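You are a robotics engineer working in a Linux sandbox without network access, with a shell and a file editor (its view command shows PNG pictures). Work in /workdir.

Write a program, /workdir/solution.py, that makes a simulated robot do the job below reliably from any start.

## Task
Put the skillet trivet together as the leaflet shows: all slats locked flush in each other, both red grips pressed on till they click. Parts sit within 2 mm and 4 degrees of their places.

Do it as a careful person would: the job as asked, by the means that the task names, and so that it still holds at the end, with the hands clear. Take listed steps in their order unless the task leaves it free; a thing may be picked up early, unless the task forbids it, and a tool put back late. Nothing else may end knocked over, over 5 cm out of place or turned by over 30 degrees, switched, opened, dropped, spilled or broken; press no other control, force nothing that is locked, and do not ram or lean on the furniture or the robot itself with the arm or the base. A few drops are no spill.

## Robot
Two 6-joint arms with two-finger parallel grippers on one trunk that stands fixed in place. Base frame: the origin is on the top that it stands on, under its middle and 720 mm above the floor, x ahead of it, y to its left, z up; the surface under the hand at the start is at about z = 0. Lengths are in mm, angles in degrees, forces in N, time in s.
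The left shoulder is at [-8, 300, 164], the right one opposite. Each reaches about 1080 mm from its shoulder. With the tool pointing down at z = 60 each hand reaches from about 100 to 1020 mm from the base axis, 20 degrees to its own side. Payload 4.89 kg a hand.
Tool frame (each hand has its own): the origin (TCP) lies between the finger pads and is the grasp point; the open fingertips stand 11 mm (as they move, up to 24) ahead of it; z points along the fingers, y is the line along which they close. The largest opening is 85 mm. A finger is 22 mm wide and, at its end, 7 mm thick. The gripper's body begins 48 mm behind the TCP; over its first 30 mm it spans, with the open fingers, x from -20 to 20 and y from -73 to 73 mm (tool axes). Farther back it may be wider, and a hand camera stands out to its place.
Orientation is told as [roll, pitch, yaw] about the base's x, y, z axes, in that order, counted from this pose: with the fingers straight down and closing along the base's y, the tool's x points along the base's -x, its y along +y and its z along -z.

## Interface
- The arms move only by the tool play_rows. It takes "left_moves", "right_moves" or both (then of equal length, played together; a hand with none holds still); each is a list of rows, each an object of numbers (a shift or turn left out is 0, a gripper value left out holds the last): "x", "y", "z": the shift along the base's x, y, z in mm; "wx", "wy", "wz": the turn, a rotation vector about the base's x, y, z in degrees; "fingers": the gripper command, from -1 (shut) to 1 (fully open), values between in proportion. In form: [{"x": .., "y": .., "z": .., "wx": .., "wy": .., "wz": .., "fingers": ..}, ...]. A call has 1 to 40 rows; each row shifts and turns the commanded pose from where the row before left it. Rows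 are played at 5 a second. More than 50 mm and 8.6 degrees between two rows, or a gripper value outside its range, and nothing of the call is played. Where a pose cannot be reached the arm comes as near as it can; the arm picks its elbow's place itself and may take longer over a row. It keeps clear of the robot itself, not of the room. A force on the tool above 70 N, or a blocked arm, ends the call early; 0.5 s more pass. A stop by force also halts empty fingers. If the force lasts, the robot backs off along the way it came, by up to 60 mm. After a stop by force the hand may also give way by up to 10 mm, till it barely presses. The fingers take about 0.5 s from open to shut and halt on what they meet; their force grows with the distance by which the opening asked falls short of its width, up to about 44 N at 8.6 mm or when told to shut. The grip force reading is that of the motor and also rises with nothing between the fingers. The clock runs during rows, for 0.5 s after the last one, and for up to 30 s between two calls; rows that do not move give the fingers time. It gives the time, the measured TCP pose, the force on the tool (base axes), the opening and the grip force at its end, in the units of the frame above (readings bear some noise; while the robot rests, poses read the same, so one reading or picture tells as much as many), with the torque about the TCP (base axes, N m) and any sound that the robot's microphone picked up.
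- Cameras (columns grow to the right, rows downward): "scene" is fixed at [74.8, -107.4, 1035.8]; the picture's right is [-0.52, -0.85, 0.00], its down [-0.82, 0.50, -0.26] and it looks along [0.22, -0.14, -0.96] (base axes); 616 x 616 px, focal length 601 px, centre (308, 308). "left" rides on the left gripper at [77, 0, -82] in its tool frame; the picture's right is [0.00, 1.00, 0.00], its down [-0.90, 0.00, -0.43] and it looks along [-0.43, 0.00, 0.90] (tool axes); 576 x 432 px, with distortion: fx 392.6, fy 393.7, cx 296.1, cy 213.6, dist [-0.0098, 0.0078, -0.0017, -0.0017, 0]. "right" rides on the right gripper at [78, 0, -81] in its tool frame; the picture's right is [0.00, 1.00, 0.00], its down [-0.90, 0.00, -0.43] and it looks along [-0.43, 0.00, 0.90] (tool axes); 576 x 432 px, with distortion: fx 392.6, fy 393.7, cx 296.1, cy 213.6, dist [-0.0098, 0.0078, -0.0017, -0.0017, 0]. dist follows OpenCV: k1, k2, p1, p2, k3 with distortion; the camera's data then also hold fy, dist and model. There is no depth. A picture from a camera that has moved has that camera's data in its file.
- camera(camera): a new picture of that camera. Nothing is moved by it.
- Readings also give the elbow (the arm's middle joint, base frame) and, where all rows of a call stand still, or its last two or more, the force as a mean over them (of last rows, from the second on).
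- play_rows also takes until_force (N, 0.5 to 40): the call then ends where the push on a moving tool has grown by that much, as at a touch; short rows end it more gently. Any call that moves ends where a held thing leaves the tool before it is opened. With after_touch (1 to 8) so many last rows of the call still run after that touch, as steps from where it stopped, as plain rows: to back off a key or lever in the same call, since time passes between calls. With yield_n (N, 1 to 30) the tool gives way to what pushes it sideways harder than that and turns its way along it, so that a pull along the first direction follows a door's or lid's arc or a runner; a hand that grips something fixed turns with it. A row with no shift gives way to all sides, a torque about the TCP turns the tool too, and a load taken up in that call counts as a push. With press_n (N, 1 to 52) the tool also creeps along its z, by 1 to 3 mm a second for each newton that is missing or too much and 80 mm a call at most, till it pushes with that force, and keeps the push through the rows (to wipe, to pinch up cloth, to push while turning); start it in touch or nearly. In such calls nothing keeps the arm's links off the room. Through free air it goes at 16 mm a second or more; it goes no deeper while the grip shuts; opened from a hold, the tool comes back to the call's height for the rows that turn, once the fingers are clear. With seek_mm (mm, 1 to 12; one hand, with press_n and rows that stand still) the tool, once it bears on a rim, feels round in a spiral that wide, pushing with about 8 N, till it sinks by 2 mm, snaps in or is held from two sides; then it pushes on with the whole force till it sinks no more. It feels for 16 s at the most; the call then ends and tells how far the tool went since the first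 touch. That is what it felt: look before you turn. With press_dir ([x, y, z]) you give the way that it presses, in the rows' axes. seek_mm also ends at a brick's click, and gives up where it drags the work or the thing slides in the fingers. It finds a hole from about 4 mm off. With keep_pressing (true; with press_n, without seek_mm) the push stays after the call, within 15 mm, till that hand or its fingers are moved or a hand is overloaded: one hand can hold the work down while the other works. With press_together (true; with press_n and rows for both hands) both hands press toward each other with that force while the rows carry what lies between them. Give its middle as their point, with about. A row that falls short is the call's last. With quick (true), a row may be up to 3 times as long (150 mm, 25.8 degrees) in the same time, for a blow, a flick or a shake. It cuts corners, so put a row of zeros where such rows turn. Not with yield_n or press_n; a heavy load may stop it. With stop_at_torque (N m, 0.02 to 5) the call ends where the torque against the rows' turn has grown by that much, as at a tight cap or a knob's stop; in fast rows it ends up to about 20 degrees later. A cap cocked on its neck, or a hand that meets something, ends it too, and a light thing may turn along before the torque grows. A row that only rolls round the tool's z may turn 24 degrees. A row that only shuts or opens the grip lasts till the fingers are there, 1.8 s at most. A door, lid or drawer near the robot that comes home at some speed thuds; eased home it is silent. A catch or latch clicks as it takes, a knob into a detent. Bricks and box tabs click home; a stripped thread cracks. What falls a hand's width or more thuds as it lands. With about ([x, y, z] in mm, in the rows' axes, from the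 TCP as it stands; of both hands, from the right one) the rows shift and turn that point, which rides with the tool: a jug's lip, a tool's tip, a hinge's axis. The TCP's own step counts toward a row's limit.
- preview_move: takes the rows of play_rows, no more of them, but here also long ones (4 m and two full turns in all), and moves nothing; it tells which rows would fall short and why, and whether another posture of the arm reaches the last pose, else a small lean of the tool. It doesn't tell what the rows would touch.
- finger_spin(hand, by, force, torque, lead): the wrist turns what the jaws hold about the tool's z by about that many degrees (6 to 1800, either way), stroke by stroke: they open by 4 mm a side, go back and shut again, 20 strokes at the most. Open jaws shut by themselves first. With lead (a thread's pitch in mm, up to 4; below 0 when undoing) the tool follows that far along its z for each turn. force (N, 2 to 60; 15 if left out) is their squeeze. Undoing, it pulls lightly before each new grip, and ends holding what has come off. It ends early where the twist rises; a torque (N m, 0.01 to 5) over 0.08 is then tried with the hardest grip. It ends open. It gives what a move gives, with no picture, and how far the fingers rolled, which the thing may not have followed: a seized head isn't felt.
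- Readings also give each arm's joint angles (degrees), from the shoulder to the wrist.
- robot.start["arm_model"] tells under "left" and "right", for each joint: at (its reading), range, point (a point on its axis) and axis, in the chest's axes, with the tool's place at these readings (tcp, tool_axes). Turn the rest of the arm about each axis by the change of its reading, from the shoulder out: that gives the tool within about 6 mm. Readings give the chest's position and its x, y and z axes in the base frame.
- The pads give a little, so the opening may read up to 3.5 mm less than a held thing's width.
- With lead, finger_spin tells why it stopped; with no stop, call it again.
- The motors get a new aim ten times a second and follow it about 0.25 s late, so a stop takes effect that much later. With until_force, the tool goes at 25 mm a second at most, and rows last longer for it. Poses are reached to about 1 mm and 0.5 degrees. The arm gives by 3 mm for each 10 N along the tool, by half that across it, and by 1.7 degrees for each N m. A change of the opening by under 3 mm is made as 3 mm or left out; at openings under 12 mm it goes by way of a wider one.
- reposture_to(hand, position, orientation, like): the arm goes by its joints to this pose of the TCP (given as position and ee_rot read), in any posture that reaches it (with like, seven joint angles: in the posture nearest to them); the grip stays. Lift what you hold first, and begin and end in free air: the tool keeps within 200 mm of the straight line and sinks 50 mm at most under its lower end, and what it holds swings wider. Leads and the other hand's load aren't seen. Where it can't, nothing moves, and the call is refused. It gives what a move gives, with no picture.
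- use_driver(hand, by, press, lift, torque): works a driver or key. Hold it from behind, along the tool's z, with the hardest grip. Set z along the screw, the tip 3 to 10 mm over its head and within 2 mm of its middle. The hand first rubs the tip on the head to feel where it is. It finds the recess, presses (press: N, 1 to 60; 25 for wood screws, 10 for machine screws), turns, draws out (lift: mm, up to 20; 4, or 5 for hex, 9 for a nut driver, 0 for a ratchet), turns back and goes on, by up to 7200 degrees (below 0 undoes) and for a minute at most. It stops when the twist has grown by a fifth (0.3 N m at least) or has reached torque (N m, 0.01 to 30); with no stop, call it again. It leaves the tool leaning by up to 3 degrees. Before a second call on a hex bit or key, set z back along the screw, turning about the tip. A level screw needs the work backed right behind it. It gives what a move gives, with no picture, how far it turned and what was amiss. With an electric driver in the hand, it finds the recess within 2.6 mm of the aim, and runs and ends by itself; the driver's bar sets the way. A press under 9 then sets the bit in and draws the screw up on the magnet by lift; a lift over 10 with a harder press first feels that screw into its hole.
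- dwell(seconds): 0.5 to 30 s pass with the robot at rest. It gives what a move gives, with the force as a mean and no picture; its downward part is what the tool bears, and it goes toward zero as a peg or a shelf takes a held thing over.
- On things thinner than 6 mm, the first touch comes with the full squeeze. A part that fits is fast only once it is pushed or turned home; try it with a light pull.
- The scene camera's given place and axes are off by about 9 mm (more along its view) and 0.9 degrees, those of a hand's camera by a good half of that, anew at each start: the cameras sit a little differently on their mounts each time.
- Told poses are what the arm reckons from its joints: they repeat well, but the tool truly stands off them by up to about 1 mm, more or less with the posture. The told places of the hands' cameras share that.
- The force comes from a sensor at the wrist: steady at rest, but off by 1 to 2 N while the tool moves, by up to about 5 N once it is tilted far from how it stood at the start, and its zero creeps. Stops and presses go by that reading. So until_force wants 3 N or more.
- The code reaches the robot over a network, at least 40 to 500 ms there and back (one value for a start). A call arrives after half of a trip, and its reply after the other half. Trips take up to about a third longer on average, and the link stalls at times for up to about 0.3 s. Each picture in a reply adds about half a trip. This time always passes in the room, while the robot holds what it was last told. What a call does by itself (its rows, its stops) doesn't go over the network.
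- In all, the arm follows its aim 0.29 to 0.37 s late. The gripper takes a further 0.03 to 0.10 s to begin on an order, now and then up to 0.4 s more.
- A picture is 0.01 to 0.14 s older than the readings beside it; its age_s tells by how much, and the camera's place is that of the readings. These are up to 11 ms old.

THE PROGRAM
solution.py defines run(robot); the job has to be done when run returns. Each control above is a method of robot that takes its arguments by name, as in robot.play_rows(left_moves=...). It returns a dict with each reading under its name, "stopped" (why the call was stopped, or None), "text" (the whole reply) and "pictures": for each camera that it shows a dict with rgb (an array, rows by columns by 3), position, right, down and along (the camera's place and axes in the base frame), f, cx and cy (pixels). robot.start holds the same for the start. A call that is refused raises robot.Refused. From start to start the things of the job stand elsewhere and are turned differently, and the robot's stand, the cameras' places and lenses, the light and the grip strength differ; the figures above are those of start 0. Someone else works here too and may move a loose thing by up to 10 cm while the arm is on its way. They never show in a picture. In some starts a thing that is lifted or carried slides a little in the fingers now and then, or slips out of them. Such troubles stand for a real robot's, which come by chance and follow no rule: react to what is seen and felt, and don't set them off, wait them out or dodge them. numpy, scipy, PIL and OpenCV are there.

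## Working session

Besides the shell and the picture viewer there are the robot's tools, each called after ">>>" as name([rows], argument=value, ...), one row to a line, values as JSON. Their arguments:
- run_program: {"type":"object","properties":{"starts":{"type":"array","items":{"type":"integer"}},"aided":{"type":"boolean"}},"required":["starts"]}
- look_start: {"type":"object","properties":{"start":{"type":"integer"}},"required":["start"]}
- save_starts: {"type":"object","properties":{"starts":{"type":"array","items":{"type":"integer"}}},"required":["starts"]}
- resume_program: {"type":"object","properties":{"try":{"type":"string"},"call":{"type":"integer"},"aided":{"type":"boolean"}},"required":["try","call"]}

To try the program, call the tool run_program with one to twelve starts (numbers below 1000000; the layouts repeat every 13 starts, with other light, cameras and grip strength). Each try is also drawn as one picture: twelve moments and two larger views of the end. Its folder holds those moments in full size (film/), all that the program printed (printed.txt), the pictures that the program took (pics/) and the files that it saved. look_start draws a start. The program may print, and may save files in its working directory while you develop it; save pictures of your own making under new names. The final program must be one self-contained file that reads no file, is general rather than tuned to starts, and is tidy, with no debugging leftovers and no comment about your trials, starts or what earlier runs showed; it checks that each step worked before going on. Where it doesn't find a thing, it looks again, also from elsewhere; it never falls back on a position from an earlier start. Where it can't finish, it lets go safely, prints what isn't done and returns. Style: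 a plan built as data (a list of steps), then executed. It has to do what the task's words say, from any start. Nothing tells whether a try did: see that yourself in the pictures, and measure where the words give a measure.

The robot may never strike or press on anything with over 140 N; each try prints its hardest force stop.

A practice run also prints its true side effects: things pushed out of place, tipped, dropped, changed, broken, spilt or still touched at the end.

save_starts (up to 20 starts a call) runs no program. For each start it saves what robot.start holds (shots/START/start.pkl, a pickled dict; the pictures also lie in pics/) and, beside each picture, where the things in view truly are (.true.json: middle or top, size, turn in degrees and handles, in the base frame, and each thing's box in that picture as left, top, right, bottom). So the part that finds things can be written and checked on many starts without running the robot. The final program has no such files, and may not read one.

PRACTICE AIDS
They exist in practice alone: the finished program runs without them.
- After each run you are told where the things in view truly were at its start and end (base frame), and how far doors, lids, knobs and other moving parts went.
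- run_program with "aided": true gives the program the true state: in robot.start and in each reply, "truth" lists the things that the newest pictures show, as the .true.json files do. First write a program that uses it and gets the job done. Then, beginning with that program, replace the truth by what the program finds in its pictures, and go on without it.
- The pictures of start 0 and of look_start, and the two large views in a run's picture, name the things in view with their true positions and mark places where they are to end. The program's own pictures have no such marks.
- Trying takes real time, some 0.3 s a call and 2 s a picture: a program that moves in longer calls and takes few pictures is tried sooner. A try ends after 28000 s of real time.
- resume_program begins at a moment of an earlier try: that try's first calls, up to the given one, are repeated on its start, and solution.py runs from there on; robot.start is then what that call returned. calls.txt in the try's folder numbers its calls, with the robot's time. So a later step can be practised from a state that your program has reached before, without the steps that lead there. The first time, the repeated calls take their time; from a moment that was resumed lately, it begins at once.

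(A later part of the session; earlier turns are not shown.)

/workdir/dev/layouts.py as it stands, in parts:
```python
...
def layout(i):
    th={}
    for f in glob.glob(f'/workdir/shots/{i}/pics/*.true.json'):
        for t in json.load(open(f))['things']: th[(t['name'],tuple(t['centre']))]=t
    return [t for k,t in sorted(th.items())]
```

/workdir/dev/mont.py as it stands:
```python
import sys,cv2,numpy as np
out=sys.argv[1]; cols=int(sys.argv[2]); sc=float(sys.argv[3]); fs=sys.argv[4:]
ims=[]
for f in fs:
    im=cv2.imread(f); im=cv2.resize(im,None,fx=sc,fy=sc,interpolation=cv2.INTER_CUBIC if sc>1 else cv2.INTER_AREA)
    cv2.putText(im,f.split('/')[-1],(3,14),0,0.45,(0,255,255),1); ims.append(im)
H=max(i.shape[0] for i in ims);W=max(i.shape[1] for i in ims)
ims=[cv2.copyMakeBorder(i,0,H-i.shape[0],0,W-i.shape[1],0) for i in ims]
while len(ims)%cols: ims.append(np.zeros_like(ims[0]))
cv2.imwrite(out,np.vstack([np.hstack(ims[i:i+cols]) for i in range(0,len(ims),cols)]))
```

```bash
cd /workdir && cat dev/layouts.py dev/base.py dev/reach.py && cat solution.py | head -80; python3 - <<'E'
import pickle
s=pickle.load(open('/workdir/shots/0/start.pkl','rb'))
print(s.keys()); print(s['arm_model']); print(s['text'][:1500])
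E
```

```text
import json,glob
def layout(i):
    th={}
    for f in glob.glob(f'/workdir/shots/{i}/pics/*.true.json'):
        for t in json.load(open(f))['things']: th[(t['name'],tuple(t['centre']))]=t
    return [t for k,t in sorted(th.items())]
import numpy as np, cv2, pickle, os, sys, time
from scipy.spatial.transform import Rotation as Rot
np.set_printoptions(precision=2,suppress=True,linewidth=160)
R0=np.diag([-1.,1,-1])
def rpy(r,p,y): return Rot.from_euler('xyz',[r,p,y],degrees=True).as_matrix()@R0
class Bot:
    def __init__(s,robot):
        s.r=robot; s.last=robot.start; s.n=0; s.log=[]
        s.cmd={h:s.pose(h) for h in ('left','right')}
    def pose(s,h):
        return np.array(s.last[h+'_position'],float), rpy(*s.last[h+'_ee_rot'])
    def err(s,h):
        p,R=s.pose(h); q,Q=s.cmd[h]
        return np.r_[p-q,Rot.from_matrix(R@Q.T).as_rotvec(degrees=True)]
    def rows(s,h,p,R=None,step=45,astep=8.3):
        p0,Ra=s.cmd[h]
        R=Ra if R is None else R
        d=np.array(p,float)-p0; w=Rot.from_matrix(R@Ra.T).as_rotvec(degrees=True)
        n=int(max(1,np.ceil(np.linalg.norm(d)/step),np.ceil(np.linalg.norm(w)/astep)))
        row=dict(zip(['x','y','z','wx','wy','wz'],[float(v) for v in np.r_[d,w]/n]))
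        return [dict(row) for _ in range(n)],R
    def goto(s,h,p,R=None,step=45,astep=8.3,fingers=None,still=0,say=True,**kw):
        rows,R=s.rows(h,p,R,step,astep)
        if fingers is not None: rows[0]['fingers']=fingers
        rows+=[{'x':0} for _ in range(still)]
        s.last=s.r.play_rows(**{h+'_moves':rows},**kw)
        s.cmd[h]=(np.array(p,float),R)
        if say: print(s.last['clock'],h,np.array(p),'err',s.err(h),'F',s.last[h+'_ft_force'],'gap',s.last[h+'_finger_gap'],s.last['stopped'] or '',s.extra())
        if s.last['stopped']: s.cmd[h]=s.pose(h)
        return s.last
    def extra(s):
        return [l for l in s.last['text'].split('\n') if not l.startswith(('left_','right_','clock','chest','left joints','right joints'))]
    def grip(s,h,gap,still=2):
        s.last=s.r.play_rows(**{h+'_moves':[{'fingers':gap/42.5-1}]+[{'x':0}]*still})
        print(s.last['clock'],'grip',gap,s.last[h+'_finger_gap'],s.last[h+'_gripper_force'],s.last[h+'_ft_force'],s.extra())
    def shot(s,cam,name=None):
        r=s.r.camera(camera=cam)
        s.log.append((name,cam,{k:v for k,v in r.items()},{k:v for k,v in s.last.items() if k!='pictures'}))
        return r
    def truth(s,name):
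        return [t for t in s.r.camera(camera='scene')['truth'] if name in t['name']]
    def save(s):
        pickle.dump(s.log,open('log.pkl','wb'))
exec(open('/workdir/dev/base.py').read()); exec(open('/workdir/dev/kin.py').read()); exec(open('/workdir/dev/layouts.py').read())
def ok(h,p,R,sig):
    q=ik(h,p,R,sig)
    if q is None: return False
    if abs(q[0])>168 or not -90<q[1]<110 or not 12<q[2]<157 or not -63<q[3]<270 or not 15<abs(q[4])<165 or abs(q[5])>172: return False
    for d,a,b in selfd(h,q):
        if d<(10 if a=='cam' else 15 if b=='base' else 27): return False
    return True
def pose(c,yaw,s,tilt,z):
    u=np.array([np.cos(np.radians(yaw)),np.sin(np.radians(yaw)),0])
    return np.array([c[0],c[1],z])+u*s, rpy(0,0,yaw)@Rot.from_euler('y',tilt,degrees=True).as_matrix()
def opts(c,yaw,z,ss,tilts=(0,15,-15,30,-30,45,-45)):
    o={}
    for h in('right','left'):
        for sig in (1,-1):
            for t in tilts:
                if any(all(ok(h,*pose(c,yaw+f,s,t,z+dz),sig) for dz in (0,50)) for f in (0,180) for s in ss):
                    o[h[0].upper()+('' if sig>0 else 'f')]=abs(t); break
    return o
if __name__=='__main__':
  for i in range(13):
    L=layout(i); print('---',i)
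    s=''
    for t in L:
        if 'slat' in t['name'] or 'grip' in t['name']:
            yaw=t['yaw']+(90 if 'grip' in t['name'] and False else 0)
            o=opts(t['centre'],yaw,25,[0])
            if o.get('R',1) and o.get('L',1):
                s+=f"{t['name'][:10]} {t['centre'][:2]}@{t['yaw']} {o} ends {opts(t['centre'],yaw,25,[-t['size'][0]/2+20,t['size'][0]/2-20])}\n"
    print(s,end='')
    P=[t for t in L if 'plate' in t['name']][0]; a=np.radians(P['yaw']); u=np.array([np.cos(a),np.sin(a)]); v=np.array([-u[1],u[0]]); c=np.array(P['centre'][:2])
    f=lambda o:''.join(k+(str(v) if v else '') for k,v in o.items())
    print(' pale',[f(opts(c+v*k,P['yaw'],35,[0],(0,15,-15,30,-30))) for k in (-80,-48,-16,16,48,80)])
    print(' dark',[f(opts(c+u*k,P['yaw']+90,40,[0],(0,15,-15,30,-30))) for k in (-144,-80,-48,-16,16,48,80,144)])
import numpy as np, cv2, pickle, os, sys, time
from scipy.spatial.transform import Rotation as Rot
np.set_printoptions(precision=2,suppress=True,linewidth=160)
R0=np.diag([-1.,1,-1])
def rpy(r,p,y): return Rot.from_euler('xyz',[r,p,y],degrees=True).as_matrix()@R0
class Bot:
    def __init__(s,robot):
        s.r=robot; s.last=robot.start; s.n=0; s.log=[]
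        s.cmd={h:s.pose(h) for h in ('left','right')}
    def pose(s,h):
        return np.array(s.last[h+'_position'],float), rpy(*s.last[h+'_ee_rot'])
    def err(s,h):
        p,R=s.pose(h); q,Q=s.cmd[h]
        return np.r_[p-q,Rot.from_matrix(R@Q.T).as_rotvec(degrees=True)]
    def rows(s,h,p,R=None,step=45,astep=8.3):
        p0,Ra=s.cmd[h]
        R=Ra if R is None else R
        d=np.array(p,float)-p0; w=Rot.from_matrix(R@Ra.T).as_rotvec(degrees=True)
        n=int(max(1,np.ceil(np.linalg.norm(d)/step),np.ceil(np.linalg.norm(w)/astep)))
        row=dict(zip(['x','y','z','wx','wy','wz'],[float(v) for v in np.r_[d,w]/n]))
        return [dict(row) for _ in range(n)],R
    def goto(s,h,p,R=None,step=45,astep=8.3,fingers=None,still=0,say=True,**kw):
        rows,R=s.rows(h,p,R,step,astep)
        if fingers is not None: rows[0]['fingers']=fingers
        rows+=[{'x':0} for _ in range(still)]
        s.last=s.r.play_rows(**{h+'_moves':rows},**kw)
        s.cmd[h]=(np.array(p,float),R)
        if say: print(s.last['clock'],h,np.array(p),'err',s.err(h),'F',s.last[h+'_ft_force'],'gap',s.last[h+'_finger_gap'],s.last['stopped'] or '',s.extra())
        if s.last['stopped']: s.cmd[h]=s.pose(h)
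        return s.last
    def extra(s):
        return [l for l in s.last['text'].split('\n') if not l.startswith(('left_','right_','clock','chest','left joints','right joints'))]
    def grip(s,h,gap,still=2):
        s.last=s.r.play_rows(**{h+'_moves':[{'fingers':gap/42.5-1}]+[{'x':0}]*still})
        print(s.last['clock'],'grip',gap,s.last[h+'_finger_gap'],s.last[h+'_gripper_force'],s.last[h+'_ft_force'],s.extra())
    def shot(s,cam,name=None):
        r=s.r.camera(camera=cam)
        s.log.append((name,cam,{k:v for k,v in r.items()},{k:v for k,v in s.last.items() if k!='pictures'}))
        return r
    def truth(s,name):
        return [t for t in s.r.camera(camera='scene')['truth'] if name in t['name']]
    def save(s):
        pickle.dump(s.log,open('log.pkl','wb'))
def run(robot):
    sys.stdout=open('log.txt','w',buffering=1)
    b=Bot(robot)
    P=[t for t in robot.start['truth'] if 'plate' in t['name']][0]['centre']
    def go(h,p,yaw,shot=True):
        p0,R=b.cmd[h]; y0=b.last[h+'_ee_rot'][2]; n=int(max(1,np.ceil(abs(yaw-y0)/8.4),np.ceil(np.linalg.norm(p-p0)/48)))
        b.last=robot.play_rows(**{h+'_moves':[dict(zip('xyz',map(float,(p-p0)/n)),wz=(yaw-y0)/n) for _ in range(n)]+[{'x':0}]})
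        b.cmd[h]=b.pose(h); print(h,p,yaw,b.last['stopped'],b.extra())
        if shot: b.shot(h,'survey')
    for h in('left','right'): b.goto(h,[*b.cmd[h][0][:2],340])
    go('left',np.array([380,P[1]+330,340.]),-90)
    go('left',np.array([380,P[1]+330,340.]),-160)
    go('left',np.array([380,P[1]+270,340.]),0)
    go('left',np.array([450,300,340.]),0,False)
    if P[1]<-200:
        go('right',np.array([330,-620,340.]),-170)
        go('right',np.array([390,-560,340.]),-90)
        go('right',np.array([450,-450,340.]),0)
    go('right',np.array([450,-300,340.]),-60)
    go('right',np.array([430,-280,340.]),-150)
    go('right',np.array([400,-150,340.]),-150)
    b.save()
dict_keys(['stopped', 'text', 'clock', 'left_position', 'left_ee_rot', 'left_ft_force', 'left_ft_torque', 'left_finger_gap', 'left_gripper_force', 'left_joint angles', 'left_elbow', 'right_position', 'right_ee_rot', 'right_ft_force', 'right_ft_torque', 'right_finger_gap', 'right_gripper_force', 'right_joint angles', 'right_elbow', 'chest position', 'chest axes', 'pictures', 'arm_model'])
{'left': {'at': [29.67, 22.26, 0.0, 68.41, 90.66, 90.03, 29.69], 'range': [[-170.0, 170.0], [-95.0, 112.0], [0.0, 0.0], [2.0, 164.0], [-66.0, 273.0], [-170.0, 170.0], [-175.0, 175.0]], 'point': [[60.0, 420.0, 0.0], [-8.3, 300.1, 0.0], [-8.3, 300.1, 0.0], [196.4, 334.2, 393.4], [537.0, 140.2, 388.8], [474.2, 29.9, 388.8], [561.1, -19.6, 288.8]], 'axis': [[0.0, 0.0, -1.0], [0.4949, 0.8689, 0.0], [0.0, 0.0, 0.0], [0.4949, 0.8689, 0.0], [-0.4949, -0.8689, 0.0], [0.8689, -0.4949, -0.0002], [-0.0001, -0.0006, 1.0]], 'slides': [False, False, False, False, False, False, False], 'tcp': [561.1, -19.5, 146.7], 'tool_axes': [[-1.0, -0.0004, -0.0001], [-0.0004, 1.0, 0.0006], [0.0001, 0.0006, -1.0]]}, 'right': {'at': [-27.25, -21.58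, 0.0, 117.41, 95.73, 90.09, -27.21], 'range': [[-170.0, 170.0], [-95.0, 112.0], [0.0, 0.0], [2.0, 164.0], [-66.0, 273.0], [-170.0, 170.0], [-175.0, 175.0]], 'point': [[60.0, -420.0, 0.0], [123.2, -297.3, 0.0], [123.2, -297.3, 0.0], [-75.8, -342.2, 395.2], [270.9, -520.8, 355.4], [329.1, -407.8, 355.4], [417.7, -453.7, 255.2]], 'axis': [[0.0, 0.0, 1.0], [0.4578, 0.889, 0.0], [0.0, 0.0, 0.0], [0.4578, 0.889, 0.0], [-0.4578, -0.889, 0.0], [-0.889, 0.4578, 0.0019], [-0.0024, -0.0005, -1.0]], 'slides': [False, False, False, False, False, False, False], 'tcp': [417.4, -453.7, 113.2], 'tool_axes': [[-1.0, 0.0007, 0.0024], [0.0007, 1.0, -0.0005], [-0.0024, -0.0005, -1.0]]}}
clock: 0.0
left_position: [560.8, -19.1, 310.8]
left_ee_rot: [0.0, 0.0, 0.0]
left_ft_force: [0.0, 0.0, 0.0]
left_ft_torque: [0.0, 0.0, 0.0]
left_finger_gap: 85.2
left_gripper_force: 0.0
left_joint angles: [29.7, 22.3, 0.0, 68.4, 90.7, 90.0, 29.7]
left_elbow: [196.0, 334.2, 557.0]
right_position: [417.5, -453.6, 277.1]
right_ee_rot: [0.0, 0.1, 0.0]
right_ft_force: [0.0, 0.0, 0.0]
right_ft_torque: [0.0, 0.0, 0.0]
right_finger_gap: 85.2
right_gripper_force: 0.2
right_joint angles: [-27.2, -21.6, 0.0, 117.4, 95.7, 90.1, -27.2]
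right_elbow: [-76.0, -342.2, 559.0]
chest position: [0.0, -0.0, 163.9]
chest axes: [[1.0, 0.0004, 0.0], [-0.0004, 1.0, 0.0], [0.0, 0.0, 1.0]]
```

```bash
cd /workdir && export OMP_NUM_THREADS=1 && python3 - <<'E'
exec(open('dev/off.py').read())
for i in range(13):
    T=layout(i)
    print(i,' | '.join(f"{''.join(w[0] for w in t['name'].split())}({t['centre'][0]:.0f},{t['centre'][1]:.0f})@{t['yaw']:.0f}" for t in T))
E
python3 dev/mont.py /tmp/a.png 4 0.6 shots/{0,1,2,3,4,5,6,7,8,9,10,11}/pics/000_scene.png; ls /tmp/a.png
```

```text
0 l(614,-273)@-92 | lds(78,-157)@-100 | lds(221,-625)@-83 | lds(363,2)@-91 | lds(400,-609)@-90 | lps(280,-599)@-84 | lps(325,-3)@-89 | lps(362,-584)@-86 | lps(414,-13)@-84 | sds(243,-15)@-105 | sds(326,-604)@-90 | sps(69,-560)@-3 | sps(154,16)@-87 | tg(510,-589)@180 | tg(559,16)@114 | tp(311,-295)@11
1 lds(197,-16)@-90 | lds(236,-597)@-89 | lds(369,-16)@-90 | lds(391,-578)@-87 | lps(68,-167)@61 | lps(274,-583)@91 | lps(281,-6)@122 | lps(357,-611)@-90 | p(427,170)@-90 | sds(313,-549)@-86 | sds(440,38)@-86 | sps(102,-629)@157 | sps(154,-27)@86 | tg(491,-651)@140 | tg(534,28)@50 | tp(303,-297)@-89
2 l(608,-103)@-95 | lds(184,183)@-87 | lds(192,-432)@-81 | lds(345,182)@-73 | lds(429,-394)@-84 | lps(90,87)@-93 | lps(274,-419)@-93 | lps(369,-418)@-86 | lps(412,184)@-90 | sds(271,202)@-86 | sds(321,-450)@-89 | sps(58,-123)@-16 | sps(230,196)@-84 | tg(512,232)@57 | tg(522,-419)@59 | tp(332,-107)@-93
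3 l(575,-268)@-91 | lds(101,-228)@-97 | lds(226,-19)@-93 | lds(240,-604)@-90 | lds(392,-595)@-98 | lps(283,-604)@-90 | lps(326,-16)@-90 | lps(460,4)@-168 | lps(488,-626)@-64 | p(427,170)@-90 | sds(187,-1)@-87 | sps(90,-673)@176 | sps(110,-30)@-76 | tg(325,-583)@164 | tg(432,-85)@-1 | tp(317,-310)@-90
4 l(559,-6)@-90 | lds(29,190)@129 | lds(190,-354)@-90 | lds(319,234)@-90 | lds(363,-372)@-93 | lps(227,-343)@-85 | lps(286,271)@-87 | lps(319,-358)@-93 | lps(362,234)@-90 | sds(231,281)@-85 | sds(272,-317)@-91 | sps(52,-170)@28 | sps(151,193)@-66 | tg(450,-322)@156 | tg(493,292)@26 | tp(267,-60)@-90
5 l(615,-274)@-93 | lds(192,3)@-97 | lds(234,-632)@-93 | lds(377,8)@-94 | lds(512,-650)@-159 | lps(306,-614)@-87 | lps(327,-22)@-86 | lps(369,-604)@-90 | lps(412,-16)@-90 | p(427,170)@-90 | sds(33,-197)@85 | sps(274,30)@-100 | s(427,230)@-90 | tg(435,-555)@109 | tg(483,75)@-15 | tp(346,-309)@-93
6 l(613,-248)@-90 | lds(188,92)@179 | lds(335,-635)@-88 | lds(373,-15)@-89 | lds(525,-589)@-170 | lps(250,-613)@-76 | lps(324,-1)@-86 | lps(387,-591)@-87 | lps(412,-4)@-92 | sds(53,-571)@32 | sds(245,-32)@-106 | sps(96,-200)@111 | sps(162,-626)@-76 | tg(486,-133)@-1 | tg(534,-515)@129 | tp(317,-310)@-90
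7 l(604,-94)@-95 | lds(170,204)@-90 | lds(360,191)@-91 | lds(412,-404)@-90 | lps(256,-408)@96 | lps(318,227)@-91 | lps(371,-425)@-96 | lps(412,184)@-90 | p(427,370)@-90 | sds(107,14)@96 | sds(312,-444)@-89 | sps(209,-396)@-86 | sps(230,166)@103 | tg(455,-428)@176 | tg(455,111)@176 | tp(312,-115)@-91
8 lds(185,-32)@-92 | lds(240,-604)@-90 | lds(381,-66)@-93 | lds(552,-532)@-22 | lps(270,-611)@-91 | lps(302,-47)@-106 | lps(379,-611)@-81 | lps(532,12)@8 | p(427,170)@-90 | sds(96,51)@-64 | sds(317,-551)@-84 | sps(125,-588)@162 | sps(230,0)@-97 | tg(445,-74)@6 | tg(551,-607)@-96 | tp(287,-320)@-1
9 lds(110,-88)@89 | lds(147,-69)@-90 | lds(167,-641)@-87 | lds(383,-658)@-93 | lps(12,-212)@93 | lps(225,-658)@-92 | lps(324,-641)@-93 | lps(403,-4)@-174 | p(377,120)@-90 | sds(-25,-608)@60 | sds(263,-15)@-80 | sps(201,-66)@-91 | sps(274,-618)@-101 | tg(328,-108)@170 | tg(501,-607)@32 | tp(271,-359)@-90
10 l(603,-60)@-90 | lds(57,185)@-80 | lds(259,-400)@-99 | lds(369,184)@-90 | lds(528,-333)@159 | lps(44,-207)@50 | lps(334,229)@-92 | lps(391,-413)@-97 | lps(406,204)@-87 | sds(344,-421)@-92 | sds(540,194)@7 | sps(199,-445)@-90 | sps(261,206)@56 | tg(540,277)@21 | tg(546,-418)@69 | tp(342,-112)@-92
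11 l(585,-87)@-90 | lds(229,171)@-86 | lds(266,-420)@-100 | lds(372,217)@-89 | lds(440,-423)@-86 | lps(325,172)@-95 | lps(337,-405)@88 | lps(370,-424)@-90 | lps(411,193)@-87 | sds(272,218)@-89 | sds(517,-431)@-97 | sps(139,194)@-54 | sps(199,-429)@-85 | tg(134,-219)@-45 | tg(450,138)@-2 | tp(333,-120)@-88
12 l(617,-47)@-94 | lds(86,-246)@109 | lds(173,186)@-93 | lds(369,184)@-90 | lds(415,-433)@-89 | lps(116,25)@96 | lps(280,-410)@-92 | lps(384,-406)@-90 | lps(578,217)@175 | sds(325,-410)@-91 | sds(328,223)@98 | sps(205,-377)@-99 | sps(242,157)@-112 | tg(449,119)@-138 | tg(551,-375)@-115 | tp(327,-109)@-87
/tmp/a.png
```

View /tmp/a.png

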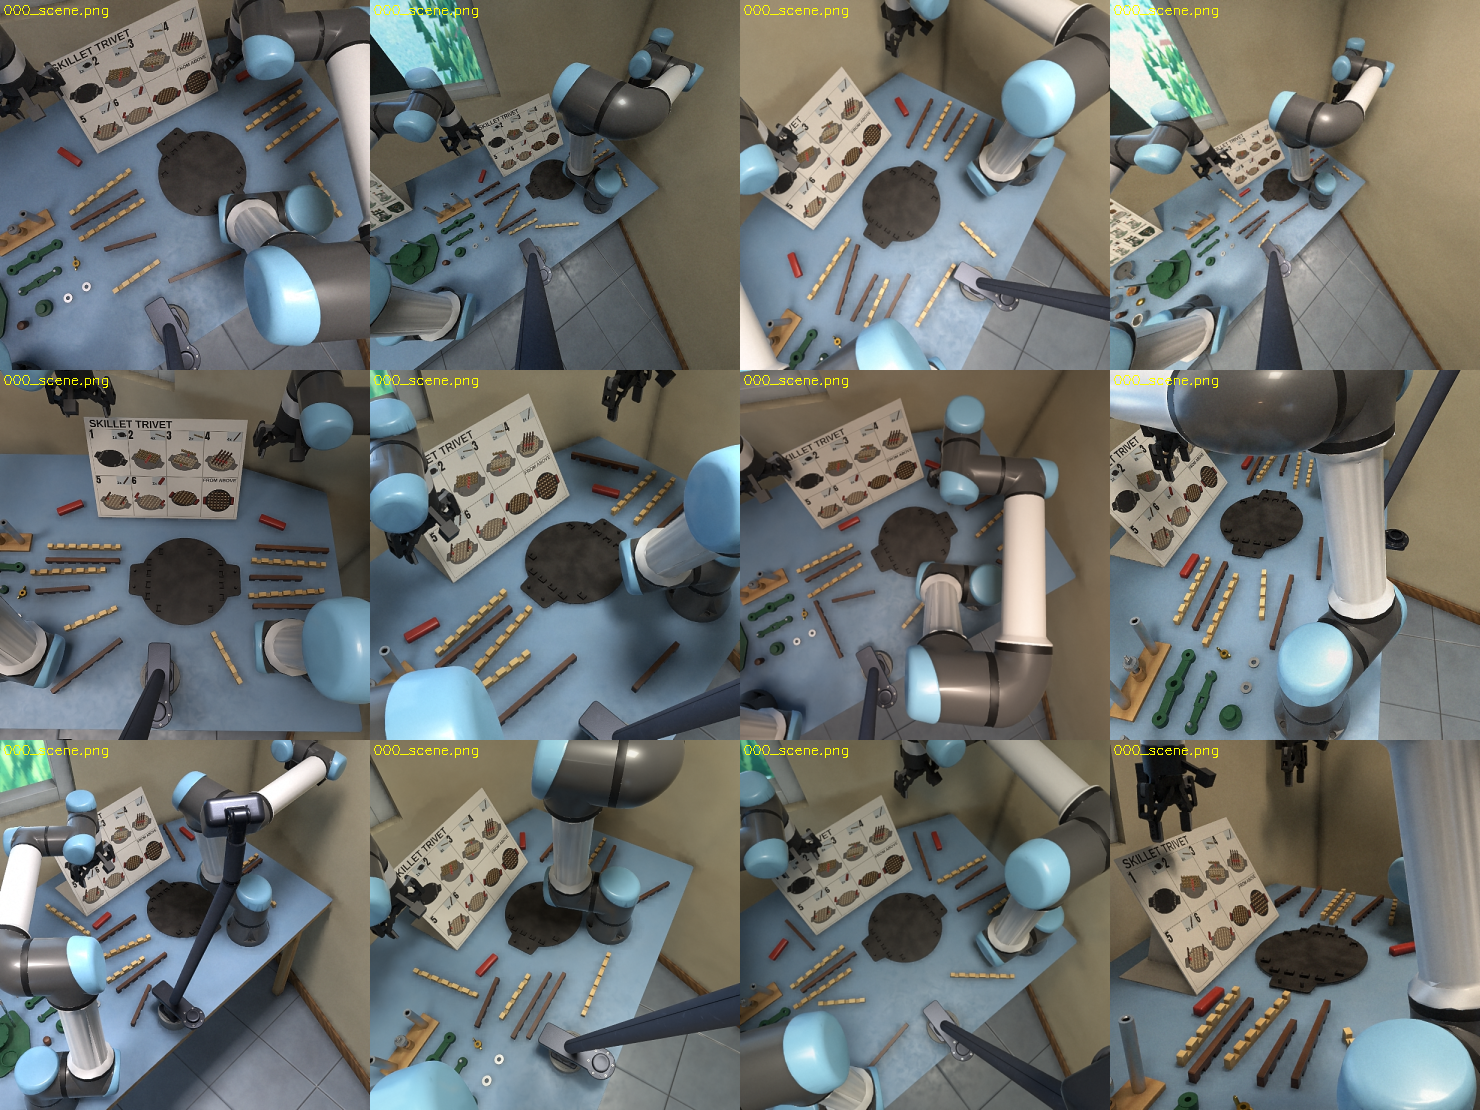

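```bash
cd /workdir && sed -n '/def caps/,$p' dev/kin.py | head -70; ls runs/003_start4 runs/005_start0 runs/006_start4; head -c 1500 runs/006_start4/calls.txt; grep -h -o "would fall short.\{0,200\}" -r runs/*/*.txt | head -3
```

```text
def caps(h,q):
    m=np.array([1,1 if h=='right' else -1,1.])
    q1,q2,q4,q5,q6,q7=np.radians(q); B=np.array([60,-420,164.])
    u=np.array([np.cos(q1),np.sin(q1),0]); n=np.array([-u[1],u[0],0])
    d=lambda a:u*np.sin(a)+UP*np.cos(a)
    psi=q2+q4-q5+np.pi/2; w=d(psi); t=d(psi+np.pi/2)*np.sin(q6)+n*np.cos(q6)
    x=-w*np.cos(q7)+np.cross(w,t)*np.sin(q7); y=np.cross(t,x)
    S=B+138*n; E=B+7*n+425*d(q2); W1=E+392*d(q2+q4); W2=W1+127*n; C=W2+100*w; T=C+242*t
    o=dict(base=(B-164*UP,B-120*UP,75),sh=(B-100*UP,B+20*UP,60),sh2=(S-100*n,S+20*n,60),upper=(S,S+400*d(q2),50),elbow=(E+20*n,E+140*n,55),
      fore=(E+10*d(q2+q4),W1,38),w1=(W1-20*n,W1+120*n,40),w2=(W2-10*w,W2+110*w,40),w3=(C-20*t,C+60*t,40),body=(C+100*t,T-80*t,40),cam=(T+77*x-95*t,T+60*x-110*t,28),
      fing=(T-55*t-50*y,T-55*t+50*y,22),f1=(T-50*t+48*y,T+5*t+48*y,12),f2=(T-50*t-48*y,T+5*t-48*y,12))
    return {k:(a*m,b*m,r) for k,(a,b,r) in o.items()}
def segd(a,b,c,d):
    s=np.linspace(0,1,60)[:,None]; P=a+s*(b-a); e=d-c; k=np.clip((P-c)@e/(e@e),0,1)
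    return np.linalg.norm(P-c-k[:,None]*e,axis=1).min()
def selfd(h,q):
    c=caps(h,q); out=[]
    for a in ('w1','w2','w3','body','cam','fing','f1','f2'):
        for b in ('base','sh','sh2','upper')+(('fore',) if a not in('w1','w2') else ()):
            out.append((round(segd(*c[a][:2],*c[b][:2])-c[a][2]-c[b][2]),a,b))
    return sorted(out)
runs/003_start4:
calls.txt
film
film.png
log.pkl
pics
printed.txt
solution.py

runs/005_start0:
calls.txt
film
film.png
pics
printed.txt
probe.pkl
solution.py

runs/006_start4:
calls.txt
film
film.png
log.pkl
log.txt
pics
printed.txt
solution.py
1 2.3 s play_rows
2 4.3 s play_rows
3 6.8 s play_rows
4 7.3 s camera
5 8.9 s play_rows
6 12.1 s play_rows
7 13.5 s dwell
8 14.8 s play_rows
9 17.0 s play_rows
10 18.3 s play_rows
11 21.5 s play_rows
12 22.9 s dwell
13 24.2 s play_rows
14 24.6 s camera
15 26.1 s play_rows
16 29.5 s play_rows
17 30.0 s camera
18 31.9 s play_rows
19 33.5 s play_rows
20 33.9 s camera
21 35.6 s play_rows
22 36.1 s camera
23 39.0 s play_rows
24 39.4 s camera
25 41.5 s play_rows
26 43.0 s play_rows
27 43.4 s camera
28 45.3 s play_rows
29 46.9 s play_rows
30 48.6 s play_rows
31 50.2 s play_rows
32 51.9 s play_rows
33 53.5 s play_rows
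34 55.2 s play_rows
35 56.9 s play_rows
36 58.5 s play_rows
37 60.2 s play_rows
38 60.6 s camera
39 63.1 s play_rows
40 64.4 s play_rows
41 64.8 s camera
42 65.5 s camera
43 67.6 s play_rows
44 69.2 s play_rows
45 70.9 s play_rows
46 72.5 s play_rows
47 74.2 s play_rows
48 75.8 s play_rows
49 77.5 s play_rows
50 79.2 s play_rows
51 80.8 s play_rows
52 82.4 s play_rows
53 83.9 s play_rows
54 85.1 s play_rows
55 87.1 s play_rows
56 87.6 s camera
57 89.9 s play_rows
58 91.6 s play_rows
59 92.0 s camera
60 94.7 s play_rows
61 95.2 s camera
62 97.7 s play_rows
63 98.1 s camera
64 100.2 s play_rows
65 101.7 s play_rows
66 102.1 s camera
67 104.0 s play_rows
68 105.6 s play_rows
69 107.3 s play_rows
70 108.9 s play_rows
71 110.6 s play_rows
72 112.3 s play_rows
73 113.9 s play_rows
74 115.6 s play_rows
75 117.2 s play_rows
76 118.9 s play_rows
77 119.3 s camera
78 121.4 s play_would fall short: row 2, 3 (row 2: the arm would meet the robot's body; short by 240.0 mm and 125.0 degrees; no clear posture reaches the last pose from here)", 'right hand would fall short': "row 2, 3 (row 2: the ar
would fall short: row 2, 3 (row 2: the arm would meet the robot's body; short by 241.0 mm and 2.0 degrees; no clear posture reaches the last pose from here)", 'right hand would fall short': "row 2, 3 (row 2: the arm 
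would fall short: row 2, 3 (row 2: the arm would meet the robot's body; short by 279.0 mm and 2.0 degrees; no clear posture reaches the last pose from here)", 'right hand would fall short': "row 2, 3 (row 2: the arm 
```

```bash
cd /workdir && cat runs/006_start4/printed.txt | cut -c1-210 | sed -n 1,200p | tail -62; grep -n "preview" -B2 -A6 dev/e4.py dev/e3.py dev/e2.py | head -50
```

```text
dev/e3.py-19-        rows,_=b.rows(h,p1,R,step=1e4,astep=1e3)
dev/e3.py-20-        rows.append(dict(zip('xyz',map(float,p2-p1))))
dev/e3.py:21:        t=robot.preview_move(right_moves=rows)['text']
dev/e3.py-22-        m=re.search(r'\(row (\d+): (.*?); short by ([\d.]+) mm and ([\d.]+)',t)
dev/e3.py-23-        if not m or m[1]=='1': print('skip',t[:120]); continue
dev/e3.py-24-        p=p2+u*float(m[3]); q=ik(h,p,R)
dev/e3.py-25-        data.append((gap,p,R,t))
dev/e3.py-26-        print(gap,z,'r',60+float(m[3]),m[4],m[2][-14:],None if q is None else (q.round().astype(int),selfd(h,q)[:2]))
dev/e3.py-27-    pickle.dump(data,open('probe.pkl','wb'))
--
dev/e2.py-27-        d=np.array(tgt)-[330,-340,200]
dev/e2.py-28-        rows+=[{'x':d[0]*1.,'y':d[1]*1.,'wz':yaw},{'z':d[2]*1.}]
dev/e2.py:29:        r=robot.preview_move(right_moves=rows)
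dev/e2.py-30-        print(tgt,yaw,{k:v for k,v in r.items() if k not in('pictures','truth')})
dev/e2.py-31-    b.save()
```

```bash
cd /workdir && grep -h "^\[" runs/003_start4/printed.txt | cut -c1-330 | sed -n '1,4p'; grep -h "text" runs/003_start4/printed.txt | grep -v "fall short" | cut -c1-400 | head -3; cut -c1-190 runs/006_start4/log.txt | sed -n '1,30p'; grep -n -i "snap" -B8 -A3 runs/006_start4/log.txt | cut -c1-220
```

```text
[{'name': 'trivet plate', 'centre': [267.0, -60.0, 10.0], 'size': [316.0, 260.0, 19.0], 'yaw': -90.0, 'tilt': 0, 'foot_top_z': [0.0, 19.0]}, {'name': 'short pale slat', 'centre': [151.0, 193.0, 11.0], 'size': [148.0, 12.0, 22.0], 'yaw': -66.0, 'tilt': 0, 'foot_top_z': [0.0, 22.0]}, {'name': 'short dark slat', 'centre': [272.0, -
dict_keys(['stopped', 'text', 'clock', 'left_position', 'left_ee_rot', 'left_ft_force', 'left_ft_torque', 'left_finger_gap', 'left_gripper_force', 'left_joint angles', 'left_elbow', 'right_position', 'right_ee_rot', 'right_ft_force', 'right_ft_torque', 'right_finger_gap', 'right_gripper_force', 'right_joint angles', 'right_elbow', "right joints allow a turn about the tool's z of", 'chest position'
taken dict_keys(['stopped', 'text', 'taken', 'truth', 'pictures'])
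4.3 right [ 420 -250  100] err [-0.5  0.5 -0.4 -0.1  0.   0. ] F [0.4, 1.2, 0.2] gap 85.0  []
6.8 grip 0 0.0 27.5 [0.4, 1.1, 0.4] []
table touch [420.1, -249.6, 24.1] [0.6, -0.2, 0.6] stopped in row 11 (right hand): the force on the tool changed by as much as was asked; the commanded pose now lies on the row's line, as fa
    [420.0, -249.6, 24.1] [0.6, 0.2, 0.8]
17.0 right [267 -60  70] err [-0.5 -0.1  0.4 -0.2 -0.1 -0. ] F [0.6, -0.8, 0.0] gap 0.0  []
plate touch [267.3, -59.5, 32.1] [0.6, 0.7, 0.2] stopped in row 11 (right hand): the force on the tool changed by as much as was asked; the commanded pose now lies on the row's line, as far 
    [267.3, -59.5, 32.1] [0.8, 0.5, 0.2]
{'name': 'trivet plate', 'centre': [267.0, -60.0, 10.0], 'size': [316.0, 260.0, 19.0], 'yaw': -90.0, 'tilt': 0, 'foot_top_z': [0.0, 19.0]}
31.9 right [ 319. -358.   33.] err [-0.3   0.7   0.    0.09 -0.1   0.2 ] F [-0.3, 0.2, 0.1] gap 26.1  []
33.5 grip 0 12.1 37.6 [-0.6, 0.9, 1.8] []
fine [-0.3  -0.17 -0.9 ] [0.1, 0.0, -90.0]
   pale 13.0 [-0.4  -0.27 12.9 ] [1.4, -0.4, 0.2] [0.06, 0.2, 0.01] 
   pale 11.0 [-0.3  -0.27 11.  ] [1.2, 0.0, 0.6] [0.03, 0.16, 0.01] 
   pale 9.0 [-0.4  -0.27  8.9 ] [2.0, 0.1, 0.1] [-0.01, 0.3, 0.01] 
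   pale 7.0 [-0.3  -0.27  6.7 ] [1.5, 0.3, 0.5] [-0.03, 0.23, 0.02] 
   pale 5.0 [ 0.   -0.27  4.8 ] [2.2, 0.6, 1.5] [-0.07, 0.09, 0.01] 
   pale 3.0 [0.   0.03 3.6 ] [2.2, 2.4, 3.7] [-0.37, 0.25, 0.05] 
   pale 1.0 [ 0.1  -0.17  0.8 ] [1.3, 0.0, 1.2] [0.19, 0.14, 0.03] 
   pale -1.0 [0.2  0.03 0.4 ] [0.5, -0.3, 4.7] [0.09, 0.19, 0.04] 
   pale -3.0 [0.2  0.03 0.4 ] [-0.7, -1.9, 9.2] [0.15, 0.2, 0.04] 
   pale -5.0 [0.3  0.13 0.3 ] [-1.9, -2.7, 15.1] [0.07, 0.23, 0.02] 
63.1 grip 22 21.8 0.1 [0.1, 0.4, 0.7] []
[([284.0, -60.0, 19.0], -90.0, 0, [8.0, 30.0])]
67.6 grip 0 0.0 30.3 [0.8, 0.5, 0.9] []
   press 62.0 62.3 [0.2, 1.1, 0.2] 
   press 60.0 60.3 [0.1, 0.8, 0.0] 
   press 58.0 58.2 [1.0, 0.9, 0.0] 
   press 56.0 56.3 [0.6, -0.3, 0.0] 
   press 54.0 54.3 [1.2, 1.2, -0.7] 
   press 52.0 54.1 [-1.2, -0.3, 6.3] 
98-   grip 11.0 [ 0.35  0.15 11.4 ] [-0.4, 1.5, 1.6] [-0.15, -0.09, 0.03] ['hardest press of base, trunk or arm so far: 81 N', 'stops so far: 4']
99-   grip 9.0 [ 0.15  0.75 10.2 ] [-0.5, 3.1, 3.9] [-0.02, -0.09, 0.08] ['hardest press of base, trunk or arm so far: 81 N', 'stops so far: 4']
100-   grip 7.0 [0.45 1.25 9.4 ] [-1.2, 5.3, 6.9] [0.06, 0.08, 0.07] ['hardest press of base, trunk or arm so far: 81 N', 'stops so far: 4']
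101-   grip 5.0 [0.45 1.65 6.2 ] [-1.3, 5.5, 1.8] [0.07, 0.03, 0.08] ['hardest press of base, trunk or arm so far: 81 N', 'stops so far: 4']
102-   grip 3.0 [0.15 1.55 3.6 ] [-0.6, 4.4, 1.3] [0.04, 0.03, 0.06] ['hardest press of base, trunk or arm so far: 81 N', 'stops so far: 4']
103-   grip 1.0 [0.25 1.85 2.3 ] [-1.4, 4.1, 3.8] [0.0, 0.03, 0.06] ['hardest press of base, trunk or arm so far: 81 N', 'stops so far: 4']
104-   grip -1.0 [0.35 1.75 2.1 ] [-3.0, 6.6, 8.5] [0.05, 0.09, 0.09] ['hardest press of base, trunk or arm so far: 81 N', 'stops so far: 4']
105-   grip -3.0 [0.45 1.95 2.  ] [-4.3, 3.3, 15.1] [-0.06, 0.14, 0.05] ['hardest press of base, trunk or arm so far: 81 N', 'stops so far: 4']
106:   grip -5.0 [0.15 1.95 1.  ] [-7.9, 6.1, 18.5] [0.06, 0.17, 0.05] ['heard: snap', 'hardest press of base, trunk or arm so far: 81 N', 'stops so far: 4']
107-256.2 grip 36 35.9 0.1 [-0.4, 0.2, -0.1] ['hardest press of base, trunk or arm so far: 81 N', 'stops so far: 4']
108-[([267.0, -203.0, 18.0], 90.0, 0, [8.0, 28.0])]
109-260.8 grip 0 0.0 30.1 [0.4, 1.1, 1.0] ['hardest press of base, trunk or arm so far: 81 N', 'stops so far: 4']
```

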